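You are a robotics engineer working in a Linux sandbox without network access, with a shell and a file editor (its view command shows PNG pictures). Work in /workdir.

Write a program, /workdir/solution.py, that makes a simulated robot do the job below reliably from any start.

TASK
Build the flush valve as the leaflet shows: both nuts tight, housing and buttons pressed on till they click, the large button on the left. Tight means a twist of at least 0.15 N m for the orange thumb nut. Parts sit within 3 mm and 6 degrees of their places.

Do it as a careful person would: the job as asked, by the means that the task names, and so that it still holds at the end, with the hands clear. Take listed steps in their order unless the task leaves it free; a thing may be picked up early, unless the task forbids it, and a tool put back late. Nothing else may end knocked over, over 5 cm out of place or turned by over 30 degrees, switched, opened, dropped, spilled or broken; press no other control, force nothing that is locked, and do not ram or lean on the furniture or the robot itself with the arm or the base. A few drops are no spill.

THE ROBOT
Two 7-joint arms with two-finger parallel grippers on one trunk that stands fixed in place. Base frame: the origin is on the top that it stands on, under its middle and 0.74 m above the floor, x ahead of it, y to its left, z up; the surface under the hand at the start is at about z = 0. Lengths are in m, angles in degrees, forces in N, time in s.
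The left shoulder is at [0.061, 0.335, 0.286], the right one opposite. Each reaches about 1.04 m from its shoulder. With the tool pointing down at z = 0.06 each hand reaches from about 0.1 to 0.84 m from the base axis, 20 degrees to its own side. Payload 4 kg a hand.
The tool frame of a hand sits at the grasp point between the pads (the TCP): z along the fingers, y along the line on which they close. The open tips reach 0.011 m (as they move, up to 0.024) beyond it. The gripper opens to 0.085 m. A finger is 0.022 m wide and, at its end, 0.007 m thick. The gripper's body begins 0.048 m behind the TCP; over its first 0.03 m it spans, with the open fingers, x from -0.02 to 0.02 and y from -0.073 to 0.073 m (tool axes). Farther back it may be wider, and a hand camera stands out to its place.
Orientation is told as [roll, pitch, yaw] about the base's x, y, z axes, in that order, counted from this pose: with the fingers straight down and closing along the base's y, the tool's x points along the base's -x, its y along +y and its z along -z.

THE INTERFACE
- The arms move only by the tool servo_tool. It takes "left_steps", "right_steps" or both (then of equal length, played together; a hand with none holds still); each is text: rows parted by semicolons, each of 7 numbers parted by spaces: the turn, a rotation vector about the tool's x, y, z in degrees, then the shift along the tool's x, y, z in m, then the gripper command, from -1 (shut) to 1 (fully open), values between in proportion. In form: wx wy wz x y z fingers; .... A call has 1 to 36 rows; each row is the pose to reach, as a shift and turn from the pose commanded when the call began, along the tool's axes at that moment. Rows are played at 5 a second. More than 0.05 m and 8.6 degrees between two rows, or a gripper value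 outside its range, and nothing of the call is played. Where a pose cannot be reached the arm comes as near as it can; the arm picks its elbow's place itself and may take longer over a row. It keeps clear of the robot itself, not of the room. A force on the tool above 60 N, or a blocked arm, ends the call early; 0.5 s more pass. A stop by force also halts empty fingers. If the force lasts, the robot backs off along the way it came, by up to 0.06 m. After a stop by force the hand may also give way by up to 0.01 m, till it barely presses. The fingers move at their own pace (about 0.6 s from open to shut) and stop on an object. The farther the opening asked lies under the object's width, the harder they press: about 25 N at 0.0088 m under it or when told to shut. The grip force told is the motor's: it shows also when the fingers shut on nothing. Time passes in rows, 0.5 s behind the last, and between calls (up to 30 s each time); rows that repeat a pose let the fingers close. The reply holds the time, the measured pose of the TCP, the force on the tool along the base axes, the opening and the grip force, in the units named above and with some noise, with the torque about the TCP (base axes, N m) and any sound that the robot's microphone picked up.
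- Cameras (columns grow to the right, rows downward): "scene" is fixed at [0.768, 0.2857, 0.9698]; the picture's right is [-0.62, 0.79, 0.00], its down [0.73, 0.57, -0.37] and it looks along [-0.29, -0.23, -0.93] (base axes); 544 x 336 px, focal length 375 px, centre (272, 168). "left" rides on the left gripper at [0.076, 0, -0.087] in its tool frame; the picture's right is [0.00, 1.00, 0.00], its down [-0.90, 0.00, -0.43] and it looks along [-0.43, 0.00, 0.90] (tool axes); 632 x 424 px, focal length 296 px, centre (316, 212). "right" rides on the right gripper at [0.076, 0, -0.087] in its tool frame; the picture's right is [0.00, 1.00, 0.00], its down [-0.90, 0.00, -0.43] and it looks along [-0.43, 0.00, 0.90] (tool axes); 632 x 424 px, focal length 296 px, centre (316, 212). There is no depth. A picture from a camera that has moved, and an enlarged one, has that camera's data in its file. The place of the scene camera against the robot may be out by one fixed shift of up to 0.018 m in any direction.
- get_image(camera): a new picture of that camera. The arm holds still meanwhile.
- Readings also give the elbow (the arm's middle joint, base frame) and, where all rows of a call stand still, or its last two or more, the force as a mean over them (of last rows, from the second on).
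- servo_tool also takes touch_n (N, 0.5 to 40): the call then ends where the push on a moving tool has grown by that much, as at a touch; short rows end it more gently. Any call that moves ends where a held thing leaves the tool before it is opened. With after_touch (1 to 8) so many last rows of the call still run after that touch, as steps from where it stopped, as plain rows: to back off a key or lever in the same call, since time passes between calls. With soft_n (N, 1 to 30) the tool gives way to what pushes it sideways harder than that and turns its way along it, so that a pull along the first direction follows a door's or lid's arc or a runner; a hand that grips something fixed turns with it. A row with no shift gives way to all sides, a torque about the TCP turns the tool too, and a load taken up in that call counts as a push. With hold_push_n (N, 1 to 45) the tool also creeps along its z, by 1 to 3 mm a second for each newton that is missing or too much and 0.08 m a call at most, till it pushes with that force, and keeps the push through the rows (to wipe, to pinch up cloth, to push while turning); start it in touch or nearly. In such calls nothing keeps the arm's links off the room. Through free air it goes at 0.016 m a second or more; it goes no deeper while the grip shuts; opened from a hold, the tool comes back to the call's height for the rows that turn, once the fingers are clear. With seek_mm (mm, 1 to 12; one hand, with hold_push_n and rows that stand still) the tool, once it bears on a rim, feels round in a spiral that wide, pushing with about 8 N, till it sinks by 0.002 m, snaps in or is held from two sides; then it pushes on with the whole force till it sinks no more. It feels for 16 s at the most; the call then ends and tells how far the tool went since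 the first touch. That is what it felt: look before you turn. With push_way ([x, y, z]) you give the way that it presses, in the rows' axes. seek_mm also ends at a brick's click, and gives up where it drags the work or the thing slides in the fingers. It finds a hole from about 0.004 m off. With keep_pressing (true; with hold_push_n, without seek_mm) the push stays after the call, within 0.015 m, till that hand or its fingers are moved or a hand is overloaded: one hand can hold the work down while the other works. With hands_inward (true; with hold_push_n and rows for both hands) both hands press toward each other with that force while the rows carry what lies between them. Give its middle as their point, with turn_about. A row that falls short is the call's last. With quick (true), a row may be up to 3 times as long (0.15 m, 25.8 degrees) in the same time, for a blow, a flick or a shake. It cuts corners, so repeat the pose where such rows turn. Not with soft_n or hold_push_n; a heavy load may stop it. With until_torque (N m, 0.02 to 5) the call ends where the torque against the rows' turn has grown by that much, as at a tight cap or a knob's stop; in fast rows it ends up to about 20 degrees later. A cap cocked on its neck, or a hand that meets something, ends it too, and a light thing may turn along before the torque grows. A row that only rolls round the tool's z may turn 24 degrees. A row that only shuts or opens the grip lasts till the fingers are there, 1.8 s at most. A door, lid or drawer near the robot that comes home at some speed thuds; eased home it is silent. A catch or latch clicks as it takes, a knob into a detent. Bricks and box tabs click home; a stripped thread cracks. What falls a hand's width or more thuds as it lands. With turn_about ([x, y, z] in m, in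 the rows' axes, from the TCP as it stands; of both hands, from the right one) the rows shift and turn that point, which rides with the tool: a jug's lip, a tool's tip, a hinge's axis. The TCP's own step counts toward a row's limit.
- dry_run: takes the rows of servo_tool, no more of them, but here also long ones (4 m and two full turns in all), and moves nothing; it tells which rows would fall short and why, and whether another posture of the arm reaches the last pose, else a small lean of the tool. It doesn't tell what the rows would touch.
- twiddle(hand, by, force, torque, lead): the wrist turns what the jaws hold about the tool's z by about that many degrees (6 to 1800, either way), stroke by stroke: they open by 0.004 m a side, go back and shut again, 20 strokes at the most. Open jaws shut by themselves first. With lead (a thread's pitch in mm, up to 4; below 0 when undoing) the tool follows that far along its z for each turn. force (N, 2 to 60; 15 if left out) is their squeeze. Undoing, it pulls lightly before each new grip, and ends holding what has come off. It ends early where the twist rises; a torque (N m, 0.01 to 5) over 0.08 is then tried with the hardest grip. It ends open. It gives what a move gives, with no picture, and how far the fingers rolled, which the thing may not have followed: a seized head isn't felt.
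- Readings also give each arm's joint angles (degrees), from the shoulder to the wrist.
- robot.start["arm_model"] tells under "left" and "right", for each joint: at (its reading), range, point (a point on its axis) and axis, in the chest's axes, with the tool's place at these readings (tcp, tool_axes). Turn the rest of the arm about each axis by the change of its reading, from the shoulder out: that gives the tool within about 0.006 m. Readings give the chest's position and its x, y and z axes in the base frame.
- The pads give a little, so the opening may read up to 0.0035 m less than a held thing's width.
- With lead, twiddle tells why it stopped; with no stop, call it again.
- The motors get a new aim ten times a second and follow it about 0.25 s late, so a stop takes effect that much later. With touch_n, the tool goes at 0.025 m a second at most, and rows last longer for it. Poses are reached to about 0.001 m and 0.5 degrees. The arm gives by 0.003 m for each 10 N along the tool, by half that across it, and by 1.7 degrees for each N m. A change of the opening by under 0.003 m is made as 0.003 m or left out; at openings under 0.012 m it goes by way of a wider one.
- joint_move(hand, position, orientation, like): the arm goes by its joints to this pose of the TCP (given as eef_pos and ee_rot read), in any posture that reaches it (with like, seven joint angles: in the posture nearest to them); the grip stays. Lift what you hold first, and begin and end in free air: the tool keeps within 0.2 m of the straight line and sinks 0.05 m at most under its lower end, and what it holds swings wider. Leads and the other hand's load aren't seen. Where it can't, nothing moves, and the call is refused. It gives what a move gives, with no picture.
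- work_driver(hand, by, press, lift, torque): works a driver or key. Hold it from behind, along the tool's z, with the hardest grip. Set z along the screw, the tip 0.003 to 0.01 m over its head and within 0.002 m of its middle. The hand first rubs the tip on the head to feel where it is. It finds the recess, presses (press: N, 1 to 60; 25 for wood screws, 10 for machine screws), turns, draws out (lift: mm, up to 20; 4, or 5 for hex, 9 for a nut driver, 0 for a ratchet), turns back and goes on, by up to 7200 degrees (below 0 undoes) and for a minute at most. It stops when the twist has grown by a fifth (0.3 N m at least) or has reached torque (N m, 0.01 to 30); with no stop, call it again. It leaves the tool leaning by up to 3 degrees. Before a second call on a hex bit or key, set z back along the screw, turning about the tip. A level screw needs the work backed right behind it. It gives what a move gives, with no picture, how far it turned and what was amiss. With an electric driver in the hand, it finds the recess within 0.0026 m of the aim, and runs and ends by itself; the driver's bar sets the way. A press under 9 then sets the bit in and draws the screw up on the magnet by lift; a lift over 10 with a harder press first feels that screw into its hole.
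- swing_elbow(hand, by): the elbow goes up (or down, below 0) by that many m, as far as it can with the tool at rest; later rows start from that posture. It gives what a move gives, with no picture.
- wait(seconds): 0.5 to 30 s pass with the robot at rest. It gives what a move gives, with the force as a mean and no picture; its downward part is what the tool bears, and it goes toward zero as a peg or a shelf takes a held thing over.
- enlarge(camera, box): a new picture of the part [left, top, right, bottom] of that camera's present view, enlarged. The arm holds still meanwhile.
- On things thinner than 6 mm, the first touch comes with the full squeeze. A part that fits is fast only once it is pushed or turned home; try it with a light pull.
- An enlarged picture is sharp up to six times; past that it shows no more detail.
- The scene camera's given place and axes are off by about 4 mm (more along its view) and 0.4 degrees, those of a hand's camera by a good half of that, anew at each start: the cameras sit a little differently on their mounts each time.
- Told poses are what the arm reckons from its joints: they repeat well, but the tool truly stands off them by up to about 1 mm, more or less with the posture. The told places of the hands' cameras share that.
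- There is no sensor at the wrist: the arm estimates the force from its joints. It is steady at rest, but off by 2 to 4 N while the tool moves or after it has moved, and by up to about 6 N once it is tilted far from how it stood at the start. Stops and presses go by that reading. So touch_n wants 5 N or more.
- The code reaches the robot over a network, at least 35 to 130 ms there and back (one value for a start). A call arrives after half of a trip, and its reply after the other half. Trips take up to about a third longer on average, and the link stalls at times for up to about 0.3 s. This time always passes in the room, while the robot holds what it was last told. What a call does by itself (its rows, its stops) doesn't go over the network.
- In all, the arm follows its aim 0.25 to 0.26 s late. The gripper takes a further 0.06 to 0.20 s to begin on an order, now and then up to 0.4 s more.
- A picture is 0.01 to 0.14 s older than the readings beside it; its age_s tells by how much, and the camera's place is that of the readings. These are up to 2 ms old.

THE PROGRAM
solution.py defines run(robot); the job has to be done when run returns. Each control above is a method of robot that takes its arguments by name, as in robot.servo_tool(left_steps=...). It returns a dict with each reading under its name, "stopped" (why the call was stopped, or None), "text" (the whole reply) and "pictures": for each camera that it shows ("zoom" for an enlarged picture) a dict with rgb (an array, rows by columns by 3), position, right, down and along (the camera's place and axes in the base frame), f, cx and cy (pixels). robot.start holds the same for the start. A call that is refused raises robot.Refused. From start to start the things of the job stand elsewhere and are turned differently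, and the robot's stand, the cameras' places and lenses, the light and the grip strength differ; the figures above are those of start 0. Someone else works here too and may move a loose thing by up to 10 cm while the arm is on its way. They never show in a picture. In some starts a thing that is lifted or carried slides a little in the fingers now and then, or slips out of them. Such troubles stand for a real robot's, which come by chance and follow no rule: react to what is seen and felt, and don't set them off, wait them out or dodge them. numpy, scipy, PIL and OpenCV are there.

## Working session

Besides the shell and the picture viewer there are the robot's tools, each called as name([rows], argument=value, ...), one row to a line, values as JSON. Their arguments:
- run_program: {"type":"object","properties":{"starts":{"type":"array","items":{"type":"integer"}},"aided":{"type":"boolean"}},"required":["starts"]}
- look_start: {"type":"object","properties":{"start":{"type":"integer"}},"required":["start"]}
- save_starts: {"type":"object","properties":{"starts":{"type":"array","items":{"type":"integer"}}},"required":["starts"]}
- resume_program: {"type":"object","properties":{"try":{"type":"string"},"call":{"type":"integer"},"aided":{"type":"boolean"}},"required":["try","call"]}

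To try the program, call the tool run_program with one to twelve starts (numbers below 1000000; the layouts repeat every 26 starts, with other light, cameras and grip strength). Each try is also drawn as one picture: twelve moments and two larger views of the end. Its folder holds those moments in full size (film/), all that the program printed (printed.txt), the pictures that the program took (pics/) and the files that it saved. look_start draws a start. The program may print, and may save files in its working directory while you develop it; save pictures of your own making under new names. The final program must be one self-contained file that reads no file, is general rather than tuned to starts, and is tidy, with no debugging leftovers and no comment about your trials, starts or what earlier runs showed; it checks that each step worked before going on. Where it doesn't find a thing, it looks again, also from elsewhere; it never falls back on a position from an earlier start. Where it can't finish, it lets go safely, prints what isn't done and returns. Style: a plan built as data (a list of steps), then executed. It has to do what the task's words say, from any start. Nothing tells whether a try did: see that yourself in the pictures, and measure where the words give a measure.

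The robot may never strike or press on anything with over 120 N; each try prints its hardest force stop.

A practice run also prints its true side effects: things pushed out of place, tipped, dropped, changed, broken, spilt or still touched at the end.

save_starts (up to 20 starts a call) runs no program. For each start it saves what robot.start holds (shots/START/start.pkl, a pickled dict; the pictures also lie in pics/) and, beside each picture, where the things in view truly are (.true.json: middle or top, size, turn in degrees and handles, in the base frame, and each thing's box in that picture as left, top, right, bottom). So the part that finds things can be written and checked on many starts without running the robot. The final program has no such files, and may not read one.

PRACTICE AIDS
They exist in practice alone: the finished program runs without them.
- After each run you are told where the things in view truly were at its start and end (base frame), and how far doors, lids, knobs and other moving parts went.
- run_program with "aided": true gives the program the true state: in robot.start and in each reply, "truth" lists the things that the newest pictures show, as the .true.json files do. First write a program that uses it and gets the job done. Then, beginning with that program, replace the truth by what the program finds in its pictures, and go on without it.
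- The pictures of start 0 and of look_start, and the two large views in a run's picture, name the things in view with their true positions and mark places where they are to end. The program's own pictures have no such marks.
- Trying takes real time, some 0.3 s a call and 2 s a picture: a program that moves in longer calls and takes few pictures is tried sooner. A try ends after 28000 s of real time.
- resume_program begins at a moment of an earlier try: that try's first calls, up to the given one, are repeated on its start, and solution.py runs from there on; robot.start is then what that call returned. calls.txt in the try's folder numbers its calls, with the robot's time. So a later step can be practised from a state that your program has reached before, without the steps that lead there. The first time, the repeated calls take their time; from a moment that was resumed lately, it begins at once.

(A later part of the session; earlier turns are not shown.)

```bash
cd /workdir; ls runs | tail -30; ls runs/022_start58; cat dev/x_side.py; cat runs/022_start58/log.txt | head -120
```

```text
018_start28
018_start29
018_start30
018_start32
018_start35
018_start37
019_start40
019_start41
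019_start42
019_start43
019_start44
019_start45
019_start46
019_start47
020_start30
020_start35
020_start42
021_start48
021_start49
021_start50
021_start51
022_start52
022_start53
022_start54
022_start55
022_start56
022_start57
022_start58
022_start59
023_start52
calls.txt
film
film.png
log.txt
pics
printed.txt
rec.pkl
solution.py

def run(robot):
    import json
    job = Job(robot)
    job.survey(job.left); job.survey(job.right)
    def dry(hand, poses):
        rows = []
        for pose in poses:
            shift, turn = hand.aim.twist_to(pose).reshape(2, 3) * TOOL_AXES
            rows.append(" ".join(f"{v:.5f}" for v in (*turn, *shift / 1000, 0)))
        return robot.dry_run(**{f"{hand.name}_steps": ";".join(rows)})
    out = open('dry.txt', 'w')
    h = job.right; job.call_on(h); h.travel(upright((500, -200, 265), 180))
    for yaw in range(60, 301, 30):
        h.move(upright((500, -200, 265), yaw))
        for pitch in (-60, -45, 45, 60):
            goal = upright((500, -200, 35), yaw) @ Pose(R=rotation([0, pitch, 0]))
            r = dry(h, [goal.at_height(265), goal])
            print(yaw, pitch, {k: v for k, v in r.items() if k not in ('truth', 'pictures')}, file=out, flush=True)
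    for kind in (NUT, HOUSING, LARGE_BUTTON, SMALL_BUTTON, TOP_BRIDGE, TUBE, SLEEVE):
        part = next(t for t in job.loose if t.kind is kind)
        hand = job.hand_for(part.pose.p); other = without(job.hands, hand)[0]
        job.take_hold(hand, part); at = hand.aim
        hand.move(hand.aim.shifted(z=25), stride=10); hand.rise(400)
        hand.move(holding(hand, upright((560, 90 * hand.side, 300), 0 if kind.period else 90), 180))
        other.look()
        cam = upright((560, -60 * hand.side, 345), 180 + 90 * other.side) @ Pose(R=rotation([0, -66, 0]))
        cam = Pose(cam.p + (np.array([560, -70 * hand.side, 302]) - cam.apply(CAMERA_PLACE)) * (1, 1, 1) + (0, -40 * hand.side, 0), cam.R)
        other.move(Pose((560, -300 * hand.side, 380), cam.R)); other.move(cam)
        v = other.look(hand.held.hull)
        pickle_.append(dict(kind=kind.name, pose=(v.pose.p, v.pose.R), f=v.f, c=v.centre, rgb=v.rgb.astype(np.uint8), held=(hand.held.pose.p, hand.held.pose.R)))
        other.move(Pose((560, -300 * hand.side, 380), cam.R)); other.move(upright((450, 420 * other.side, 340), 180))
        hand.move(at.at_height(400)); hand.move(at.shifted(z=30)); hand.move(at.shifted(z=0.5), stride=5); hand.release()
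        import pickle; pickle.dump(pickle_, open('side.pkl', 'wb'))
pickle_ = []
12 #5     see valve seat True 0.53 at [459.8 -37.5  10. ] tilt 0.0 err [-0.2 -2.5  0. ] truetilt 0
36 #17     see top bridge True 0.74 at [505.4 240.2  18. ] tilt 0.0 err [ 0.4  0.2 -0. ] truetilt 0
36 #17     see button housing True 0.78 at [380.7 114.6  10. ] tilt 0.0 err [ 0.7 -0.4 -0. ] truetilt 0
36 #17     see overflow tube False 0.16 at [544.8 109.7  10. ] tilt 0.0 err [169.8 289.7  -0.5] truetilt 0
36 #17     see small float True 0.87 at [550.6 105.1  10. ] tilt 0.0 err [ 0.6  0.1 -0. ] truetilt 0
36 #17     see thumb nut True 0.58 at [475.3 161.8  10. ] tilt 0.0 err [ 0.3 -0.2 -0. ] truetilt 0
36 #17     see thumb nut True 0.57 at [475.7  99.8  10. ] tilt 0.0 err [ 0.7 -0.2 -0. ] truetilt 0
36 #17     see large button True 0.48 at [375.2 192.7  10. ] tilt 0.0 err [ 0.2 -0.3 -0. ] truetilt 0
36 #17     see small button True 0.49 at [375.1 250.5  10. ] tilt 0.0 err [ 0.1 -0.5 -0. ] truetilt 0
36 #17 SURVEY left [ 0.9 -1.8  4.4 -0.1 -0.2 -0.1] [460.3 -35.3  10. ] 7
54 #20     see valve seat True 0.50 at [458.1 -31.1  10. ] tilt 0.0 err [-1.9  3.9  0. ] truetilt 0
76 #32     see guide bridge True 0.65 at [ 505.4 -297.3   18. ] tilt 0.0 err [ 0.4 -0.3 -0. ] truetilt 0
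76 #32     see large float True 0.85 at [ 460.6 -180.    10. ] tilt 0.0 err [ 0.6  0.  -0. ] truetilt 0
76 #32     see seal True 0.82 at [ 545.6 -180.4   18. ] tilt 0.0 err [ 0.6 -0.4 -0.5] truetilt 0
76 #32     see overflow tube True 0.53 at [ 374.9 -179.4   10. ] tilt 0.0 err [-0.1  0.6 -0.5] truetilt 0
76 #32     see spacer sleeve True 0.63 at [ 375.4 -259.9   10. ] tilt 0.0 err [ 0.4  0.1 -0. ] truetilt 0
76 #32     see spacer sleeve True 0.54 at [ 375.3 -325.    10. ] tilt 0.0 err [ 0.3  0.  -0. ] truetilt 0
76 #32 SURVEY right [ 2.8 -1.8 -1.7 -0.   0.2  0. ] [460.4 -35.1  10. ] 13
83 #34     see seal True 0.72 at [ 545.6 -180.8   18. ] tilt 0.0 err [ 0.6 -0.8 -0.5] truetilt 0
86 #37     see seal True 0.95 at [ 545.9 -180.4   18. ] tilt 0.0 err [ 0.9 -0.4 -0.5] truetilt 0
88 #39      servo_tool 10 [ 545.8 -200.    45. ] F [-0.3  0.1 -0.7]   
88 #40     see seal True 0.93 at [ 545.9 -180.5   18.2] tilt 0.0 err [ 0.9 -0.5 -0.3] truetilt 0
90 #41   grip seal yaw -180 [ -0.1 -19.7 -26.5]
91 #43     see seal True 0.88 at [ 546.3 -180.2   44.1] tilt 0.0 err [ 1.3 -0.2 -0.4] truetilt 0
91 #43   load seal moved [-0.7 -0.2  0.1] 0.0 true [ 0.7 -0.4  0.5] 0 w 12.3
96 #46     seat True 0.84 [460.4 -35.   10. ] 90.06
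99 #49     see seal True 0.89 at [459.5 -34.9  74.1] tilt 0.1 err [0.5 0.1 0.6] truetilt 0
99 #49   load seal moved [ 0.1 -0.   0.2] 0.1 true [ 0.4  0.4 -0.4] 0 w 12.3
99 #49     seat True 0.80 [460.3 -35.   10. ] 90.02
101 #51   lined yaw 135 [460.3 -35. ] off [0.3 0.2]
102 #52      servo_tool 7 [447.  -48.8  82. ] F [-0.7  0.7  0. ] the force on the tool changed   
102 #52   lower seal to 41.0 got 45.7 True
103 #53      servo_tool 6 [446.9 -48.9  80.3] F [-2.3  0.1  4.2]   
103 #53   lower seal to 41.0 got 44.0 False
113 #60     see seal True 0.82 at [460.5 -35.6  49.7] tilt 0.9 err [ 0.5  0.4 -0.8] truetilt 0
113 #60   inspect seal [-0.6 -0.1 -0.3  0.7 -0.6  0. ]
113 #60 DONE seal
115 #62     see overflow tube True 0.91 at [ 375.3 -180.3   10. ] tilt 0.0 err [ 0.3 -0.3 -0.5] truetilt 0
118 #65     see overflow tube True 0.83 at [ 375.3 -180.3   10. ] tilt 0.0 err [ 0.3 -0.3 -0.5] truetilt 0
121 #67      servo_tool 10 [ 375.5 -180.1  149. ] F [-0.3  1.  -0.3]   
121 #68     see overflow tube True 0.77 at [ 375.7 -180.4   10.1] tilt 0.0 err [ 0.7 -0.4 -0.4] truetilt 0
123 #69   grip overflow tube yaw 180 [  -0.2    0.3 -139.1]
124 #71     see overflow tube True 0.77 at [ 374.7 -180.4   35.1] tilt 0.2 err [-0.2 -0.5 -0.4] truetilt 0
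124 #71   load overflow tube moved [-0.2  0.4  0. ] 0.0 true [-0.4 -0.1  0.4] 0 w 28.9
128 #74     seat True 0.85 [460.5 -34.8  10. ] 90.00
131 #77     see overflow tube True 0.67 at [461.1 -34.6  73.7] tilt 0.3 err [ 0.7 -0.4  0.2] truetilt 0
131 #77   load overflow tube moved [-0.4  0.2  0.1] 0.1 true [ 0.4  0.4 -0.1] 0 w 28.9
131 #77     seat True 0.78 [460.6 -35.2  10. ] 89.96
132 #78   lined yaw 135 [460.6 -35.2] off [ 0.7 -0.2]
134 #79      servo_tool 7 [460.4 -34.6 184.4] F [-0.3 -0.1 -0.1]   
134 #79   lower overflow tube to 35.3 got 35.4 False
135 #80      servo_tool 8 [460.8 -34.4 178.2] F [-0.5 -0.1  2. ] the force on the tool changed   
135 #80   lower overflow tube to 24.0 got 29.2 True
143 #87     see overflow tube True 0.74 at [460.2 -34.6  38.8] tilt 0.2 err [-0.5  0.3 -0.7] truetilt 0
143 #87   inspect overflow tube [ 0.5  0.4 -0.2  0.2 -0.   0. ]
143 #87 DONE overflow tube
146 #89     see large float True 0.93 at [ 460.3 -180.1   10. ] tilt 0.0 err [ 0.3 -0.1 -0. ] truetilt 0
149 #92     see large float True 0.94 at [ 460.7 -180.5   10. ] tilt 0.0 err [ 0.7 -0.5 -0. ] truetilt 0
151 #94      servo_tool 10 [ 460.1 -180.7   46.9] F [-1.   0.4  0.1]   
151 #95     see large float True 0.93 at [ 460.6 -180.6   10.1] tilt 0.0 err [ 0.6 -0.6  0.1] truetilt 0
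153 #96   grip large float yaw 150 [ -0.3  -0.5 -37.1]
154 #98     see large float True 0.92 at [ 460.9 -180.5   35.4] tilt 0.2 err [ 1.  -0.6  0.4] truetilt 0
154 #98   load large float moved [ 0.2 -0.2 -0.1] 0.1 true [ 1.3 -0.2 -0.5] 0 w 54.0
160 #101     seat True 0.82 [460.4 -35.2  10. ] 90.07
162 #104     see large float True 0.83 at [460.7 -34.3 205.7] tilt 0.2 err [ 0.8 -0.2 -0.3] truetilt 0
162 #104   load large float moved [ 0.4  0.2 -0.3] 0.2 true [ 1.1  0.6 -0. ] 0 w 54.0
164 #106   lined yaw 135 [461.  -34.8] off [-0.5  0.4]
166 #107      servo_tool 7 [461.1 -34.8 215.1] F [-0.4  1.   0.6]   
166 #107   lower large float to 168.0 got 167.7 False
170 #108      servo_tool 8 [460.5 -34.6 144.7] F [-0.6 -0.3  0.4]   
170 #108   lower large float to 98.0 got 97.3 False
178 #115     see large float True 0.85 at [461.  -34.8  60.3] tilt 0.4 err [ 0.1  0.1 -0.7] truetilt 0
178 #115   inspect large float [-0.   0.  -0.7  0.4 -0.1  0. ]
178 #115 DONE large float
181 #117     see guide bridge True 0.98 at [ 505.4 -297.4   18. ] tilt 0.0 err [ 0.4 -0.4 -0. ] truetilt 0
184 #120     see guide bridge True 0.96 at [ 505.7 -297.4   18. ] tilt 0.0 err [ 0.7 -0.4 -0. ] truetilt 0
187 #122      servo_tool 10 [ 504.6 -297.9   38.2] F [-0.1  0.5  0. ]   
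187 #123     see guide bridge True 0.93 at [ 505.4 -297.4   17.6] tilt 0.0 err [ 0.4 -0.4 -0.4] truetilt 0
189 #124   grip guide bridge yaw -180 [ -0.7  -0.6 -20.8]
190 #126     see guide bridge True 0.95 at [ 505.6 -298.    43.1] tilt 0.4 err [0.6 0.1 0.1] truetilt 0
190 #126   load guide bridge moved [ 0.  0. -0.] 0.0 true [ 0.6  0.1 -0.1] 0 w 44.1
194 #128      servo_tool [ 444.2 -103.   235. ] F [-0.2 -0.9 -0.7] the held thing left the tool;  {'heard': 'thud'} 
194 #128   ! line_up Setback('the part slipped out of the fingers')
194 #128   ! fit Setback('the part slipped out of the fingers')
201 #134     see guide bridge True 0.60 at [ 451.1 -139.7   18. ] tilt 0.0 err [ 0.1 -0.7 -3. ] truetilt 10
205 #136     see guide bridge True 0.78 at [ 451.8 -139.7   17.3] tilt 0.0 err [ 0.8 -0.7 -3.7] truetilt 10
208 #139     see guide bridge True 0.51 at [ 451.5 -139.6   17.3] tilt 0.0 err [ 0.5 -0.6 -3.7] truetilt 10
210 #141      servo_tool 10 [ 453.7 -138.5   41.9] F [-1.5  0.1  6.2]   
210 #142     see guide bridge False 0.43 at [ 451.8 -140.    17.7] tilt 0.0 err [ 0.8 -1.  -3.3] truetilt 10
210 #142   ! fit Setback('the guide bridge is not where it was')
217 #148     see guide bridge True 0.61 at [ 451.4 -139.5   18. ] tilt 0.0 err [ 0.4 -0.5 -3. ] truetilt 10
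220 #150     see guide bridge True 0.75 at [ 451.8 -139.6   16.8] tilt 0.0 err [ 0.8 -0.6 -4.2] truetilt 10
223 #153     see guide bridge True 0.48 at [ 451.5 -139.7   16.8] tilt 0.0 err [ 0.5 -0.7 -4.2] truetilt 10
225 #155      servo_tool 10 [ 453.3 -138.3   40.3] F [-0.5  0.4  8.3]   
225 #156     see guide bridge False 0.43 at [ 451.7 -139.6   17.1] tilt 0.0 err [ 0.7 -0.6 -3.9] truetilt 10
225 #156   ! fit Setback('the guide bridge is not where it was')
232 #162     see guide bridge True 0.60 at [ 451.2 -139.5   18. ] tilt 0.0 err [ 0.2 -0.5 -3. ] truetilt 10
235 #164     see guide bridge True 0.79 at [ 451.8 -139.8   17.2] tilt 0.0 err [ 0.8 -0.8 -3.8] truetilt 10
238 #167     see guide bridge True 0.53 at [ 451.  -139.7   17.2] tilt 0.0 err [ 0.  -0.7 -3.8] truetilt 10
240 #169      servo_tool 10 [ 453.3 -138.5   41.1] F [-0.5  1.3  8. ]   
240 #170     see guide bridge False 0.44 at [ 451.5 -140.4   17.8] tilt 0.0 err [ 0.5 -1.4 -3.2] truetilt 10
240 #170   ! fit Setback('the guide bridge is not where it was')
247 #176     see guide bridge True 0.63 at [ 451.  -139.9   18. ] tilt 0.0 err [-0.  -0.9 -3. ] truetilt 10
250 #178     see guide bridge True 0.77 at [ 451.7 -139.8   17. ] tilt 0.0 err [ 0.7 -0.8 -4. ] truetilt 10
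254 #181     see guide bridge True 0.50 at [ 451.4 -139.8   17. ] tilt 0.0 err [ 0.4 -0.8 -4. ] truetilt 10
256 #183      servo_tool 10 [ 454.5 -137.5   53.9] F [ 0.  -2.3  0.6] the force on the tool changed   
256 #183   ! fit Setback('the fingers met something at the guide bridge')
262 #189     see guide bridge True 0.62 at [ 451.  -139.6   18. ] tilt 0.0 err [ 0.  -0.6 -3. ] truetilt 10
266 #191     see guide bridge True 0.75 at [ 451.5 -139.8   17.5] tilt 0.0 err [ 0.5 -0.8 -3.5] truetilt 10
270 #194     see guide bridge True 0.51 at [ 451.  -140.2   17.5] tilt 0.0 err [ 0.  -1.2 -3.5] truetilt 10
273 #196      servo_tool 10 [ 453.2 -138.6   41.7] F [-1.   0.3  5.7]   
273 #197     see guide bridge True 0.46 at [ 451.4 -140.1   17.6] tilt 0.0 err [ 0.4 -1.1 -3.4] truetilt 10
275 #198   grip guide bridge yaw 144 [  0.6   7.4 -27.1]
276 #199      servo_tool [ 451.5 -139.7   63.3] F [-0.6  0.3 -0.3] the held thing left the tool;   
276 #199   ! fit Setback('the part slipped out of the fingers')
```

View /workdir/start0/pics/000_scene.png

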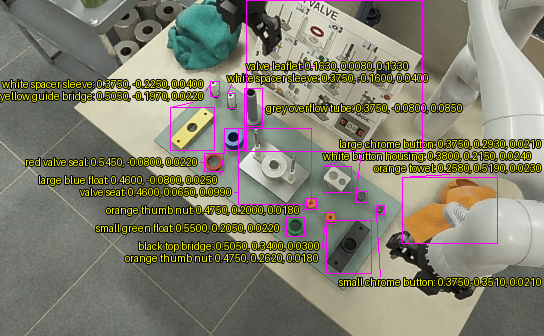

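```bash
cd /workdir; grep -E "twiddle" runs/022_start52/log.txt | cut -c1-330 | head -8; for s in 52 54 55; do grep -E "lower (button|large b|small b)|snap|inspect (button|large b|small b|thumb)" runs/022_start$s/log.txt | cut -c1-170; echo; done; head -c 900 runs/023_start52/dry.txt 2>/dev/null; ls runs/023_start52
```

```text
455 #272      twiddle left 1800 15 0.28 1.25 [460.  121.  204.9] F [ 2.  -0.2  1.4]  {'fingers rolled': 1030.0, 'strokes': 6} time: 454.6 left_eef_pos: [0.46, 0.121, 0.2049] left_ee_rot: [0.5, -0.1, -10.2] left_wrist_force: [2.0, -0.2, 
527 #274      twiddle left 1800 15 0.28 1.25 [460.  121.6 201.2] F [-1.1 -0.6  0.4]  {'fingers rolled': 950.0, 'strokes': 6} time: 526.9 left_eef_pos: [0.46, 0.1216, 0.2012] left_ee_rot: [-0.4, 0.4, -60.2] left_wrist_force: [-1.1, -0.6
577 #276      twiddle left 1800 15 0.28 1.25 [459.8 121.3 200.1] F [ 0.4 -0.3  2.8] the twist at the wrist rose to {'fingers rolled': 361.0, 'strokes': 5} time: 576.9 left_eef_pos: [0.4598, 0.1213, 0.2001] left_ee_rot: [0.1, 0.1, 112.4] left_wrist_force: [0.4, -0.3
667 #303      twiddle left 1800 15 0.28 1.25 [460.2   9.3 205.7] F [0.1 0.2 0.8]  {'fingers rolled': 960.0, 'strokes': 6} time: 667.4 left_eef_pos: [0.4602, 0.0093, 0.2057] left_ee_rot: [0.5, 0.4, -60.0] left_wrist_force: [0.1, 0.2,
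739 #305      twiddle left 1800 15 0.28 1.25 [460.3   9.  203.3] F [-0.5  1.1  2.7]  {'fingers rolled': 900.0, 'strokes': 6} time: 739.2 left_eef_pos: [0.4603, 0.009, 0.2033] left_ee_rot: [0.4, -0.1, -60.2] left_wrist_force: [-0.5, 1.1
792 #307      twiddle left 1800 15 0.28 1.25 [460.3   9.4 201.3] F [-0.3  0.9  1.6] the twist at the wrist rose to {'fingers rolled': 475.0, 'strokes': 5} time: 791.9 left_eef_pos: [0.4603, 0.0094, 0.2013] left_ee_rot: [0.2, 0.1, 49.0] left_wrist_force: [-0.3, 0.9,
583 #282   inspect thumb nut [ 1.1 -0.1 -0.7 -0.5  0.4  0. ]
800 #313   inspect thumb nut [-0.4 -0.1 -0.5  0.   1.5 -0. ]
821 #332   lower button housing to 173.0 got 173.1 False
822 #333   lower button housing to 158.0 got 164.3 False
823 #334      servo_tool 14 [460.   66.6 211.9] F [-4.6  2.8 14.2]  {'heard': 'snap'} 
823 #334   lower button housing to 158.0 got 163.4 False
833 #341   inspect button housing [ 0.5 -0.8 -0.5 -0.8  0.1 -0.1]
853 #360   lower large button to 187.0 got 189.0 False
854 #361      servo_tool 14 [459.5  53.4 226.9] F [-4.3  1.   8.9]  {'heard': 'snap'} 
854 #361   lower large button to 179.0 got 182.5 False
863 #368   inspect large button [-0.2  0.5 -1.   0.4 -0.4  0. ]
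887 #387   lower small button to 187.0 got 186.5 False
888 #388      servo_tool 14 [459.8  82.2 229.3] F [-2.6 -0.6  9.3]  {'heard': 'snap'} 
888 #388   lower small button to 179.0 got 183.4 False
899 #395   inspect small button [ 0.6 -0.4 -0.7  0.4 -0.3  0. ]

578 #285   inspect thumb nut [ 0.9  0.7 -0.5  0.8  0.4  0. ]
799 #316   inspect thumb nut [-0.5  0.3 -0.3  0.2 -0.6 -0. ]
820 #336   lower button housing to 173.0 got 172.6 False
821 #337   lower button housing to 158.0 got 164.6 False
822 #338   lower button housing to 158.0 got 164.4 False
837 #342   lower button housing to -5.0 got -0.4 True
866 #365   lower button housing to 173.0 got 173.5 False
868 #366   lower button housing to 158.0 got 164.8 False
868 #367      servo_tool 14 [461.  -35.7 211.8] F [-2.   2.4 11.2]  {'heard': 'snap'} 
868 #367   lower button housing to 158.0 got 163.7 False
878 #375   inspect button housing [ 0.3 -0.3 -0.2 -0.2  0.   0. ]
900 #394   lower large button to 187.0 got 186.4 False
901 #395      servo_tool 14 [460.7 -48.  230.9] F [-4.1  0.1  9.3]  {'heard': 'snap'} 
901 #395   lower large button to 179.0 got 184.5 False
909 #402   inspect large button [-0.   0.  -0.2 -0.3  0.1  0. ]
932 #421   lower small button to 187.0 got 190.3 True
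933 #422   lower small button to 187.0 got 187.1 False
934 #423      servo_tool 14 [460.9 -18.6 230.9] F [-3.3  1.5  8.8]  {'heard': 'snap'} 
934 #423   lower small button to 179.0 got 184.8 False
943 #430   inspect small button [-0.2 -0.3  0.3 -0.3  0.1 -0. ]

554 #291   inspect thumb nut [ 0.8  0.7 -0.6  0.4  0.4  0. ]
769 #323   inspect thumb nut [-0.3  0.2 -0.5  0.  -0.7 -0. ]
788 #342   lower button housing to 173.0 got 172.3 False
789 #343   lower button housing to 158.0 got 164.5 False
790 #344   lower button housing to 158.0 got 164.4 False
804 #348   lower button housing to -5.0 got -0.2 True
827 #370   lower button housing to 173.0 got 173.0 False
829 #371   lower button housing to 158.0 got 164.6 True
830 #372   lower button housing to 158.0 got 164.4 False
844 #376   lower button housing to -5.0 got -0.4 True
870 #399   lower button housing to 173.0 got 172.1 False
871 #400   lower button housing to 158.0 got 164.4 False
872 #401      servo_tool 14 [460.6 -35.8 211.2] F [-3.7  3.1 14.6]  {'heard': 'snap'} 
872 #401   lower button housing to 158.0 got 163.1 False
880 #408   inspect button housing [ 0.3 -0.5 -0.2 -0.4 -0.1  0. ]
898 #427   lower large button to 187.0 got 189.5 False
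900 #428      servo_tool 14 [460.2 -48.2 228.3] F [-2.1  1.6  8.6]  {'heard': 'snap'} 
900 #428   lower large button to 179.0 got 183.1 False
907 #435   inspect large button [ 0.  -0.8  0.5 -0.5  0.1  0. ]
927 #454   lower small button to 187.0 got 186.4 False
928 #455      servo_tool 14 [460.8 -19.2 229.9] F [-3.3  1.3 10.4]  {'heard': 'snap'} 
928 #455   lower small button to 179.0 got 183.5 False
938 #462   inspect small button [-0.3 -0.  -0.1 -0.2  0.1  0. ]

60 -60 {'stopped': None, 'text': 'every row is in reach', 'every row is in reach': ''}
60 -45 {'stopped': None, 'text': 'every row is in reach', 'every row is in reach': ''}
60 45 {'stopped': None, 'text': 'every row is in reach', 'every row is in reach': ''}
60 60 {'stopped': None, 'text': 'right hand would fall short: row 1, 2 (row 1: joint 6 at its end (1 is at the shoulder); short by 0.001 m and 10.0 degrees; another posture of the arm reaches the last pose)', 'right hand would fall short': 'row 1, 2 (row 1: joint 6 at its end (1 is at the shoulder); short by 0.001 m and 10.0 degrees; another posture of the arm reaches the last pose)'}
90 -60 {'stopped': None, 'text': 'every row is in reach', 'every row is in reach': ''}
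90 -45 {'stopped': None, 'text': 'every row is in reach', 'every row is in reach': ''}
90 45 {'stopped': None, 'text': 'every row is in reach', 'every row is in reaccalls.txt
dry.txt
film
film.png
pics
printed.txt
side.pkl
solution.py
```

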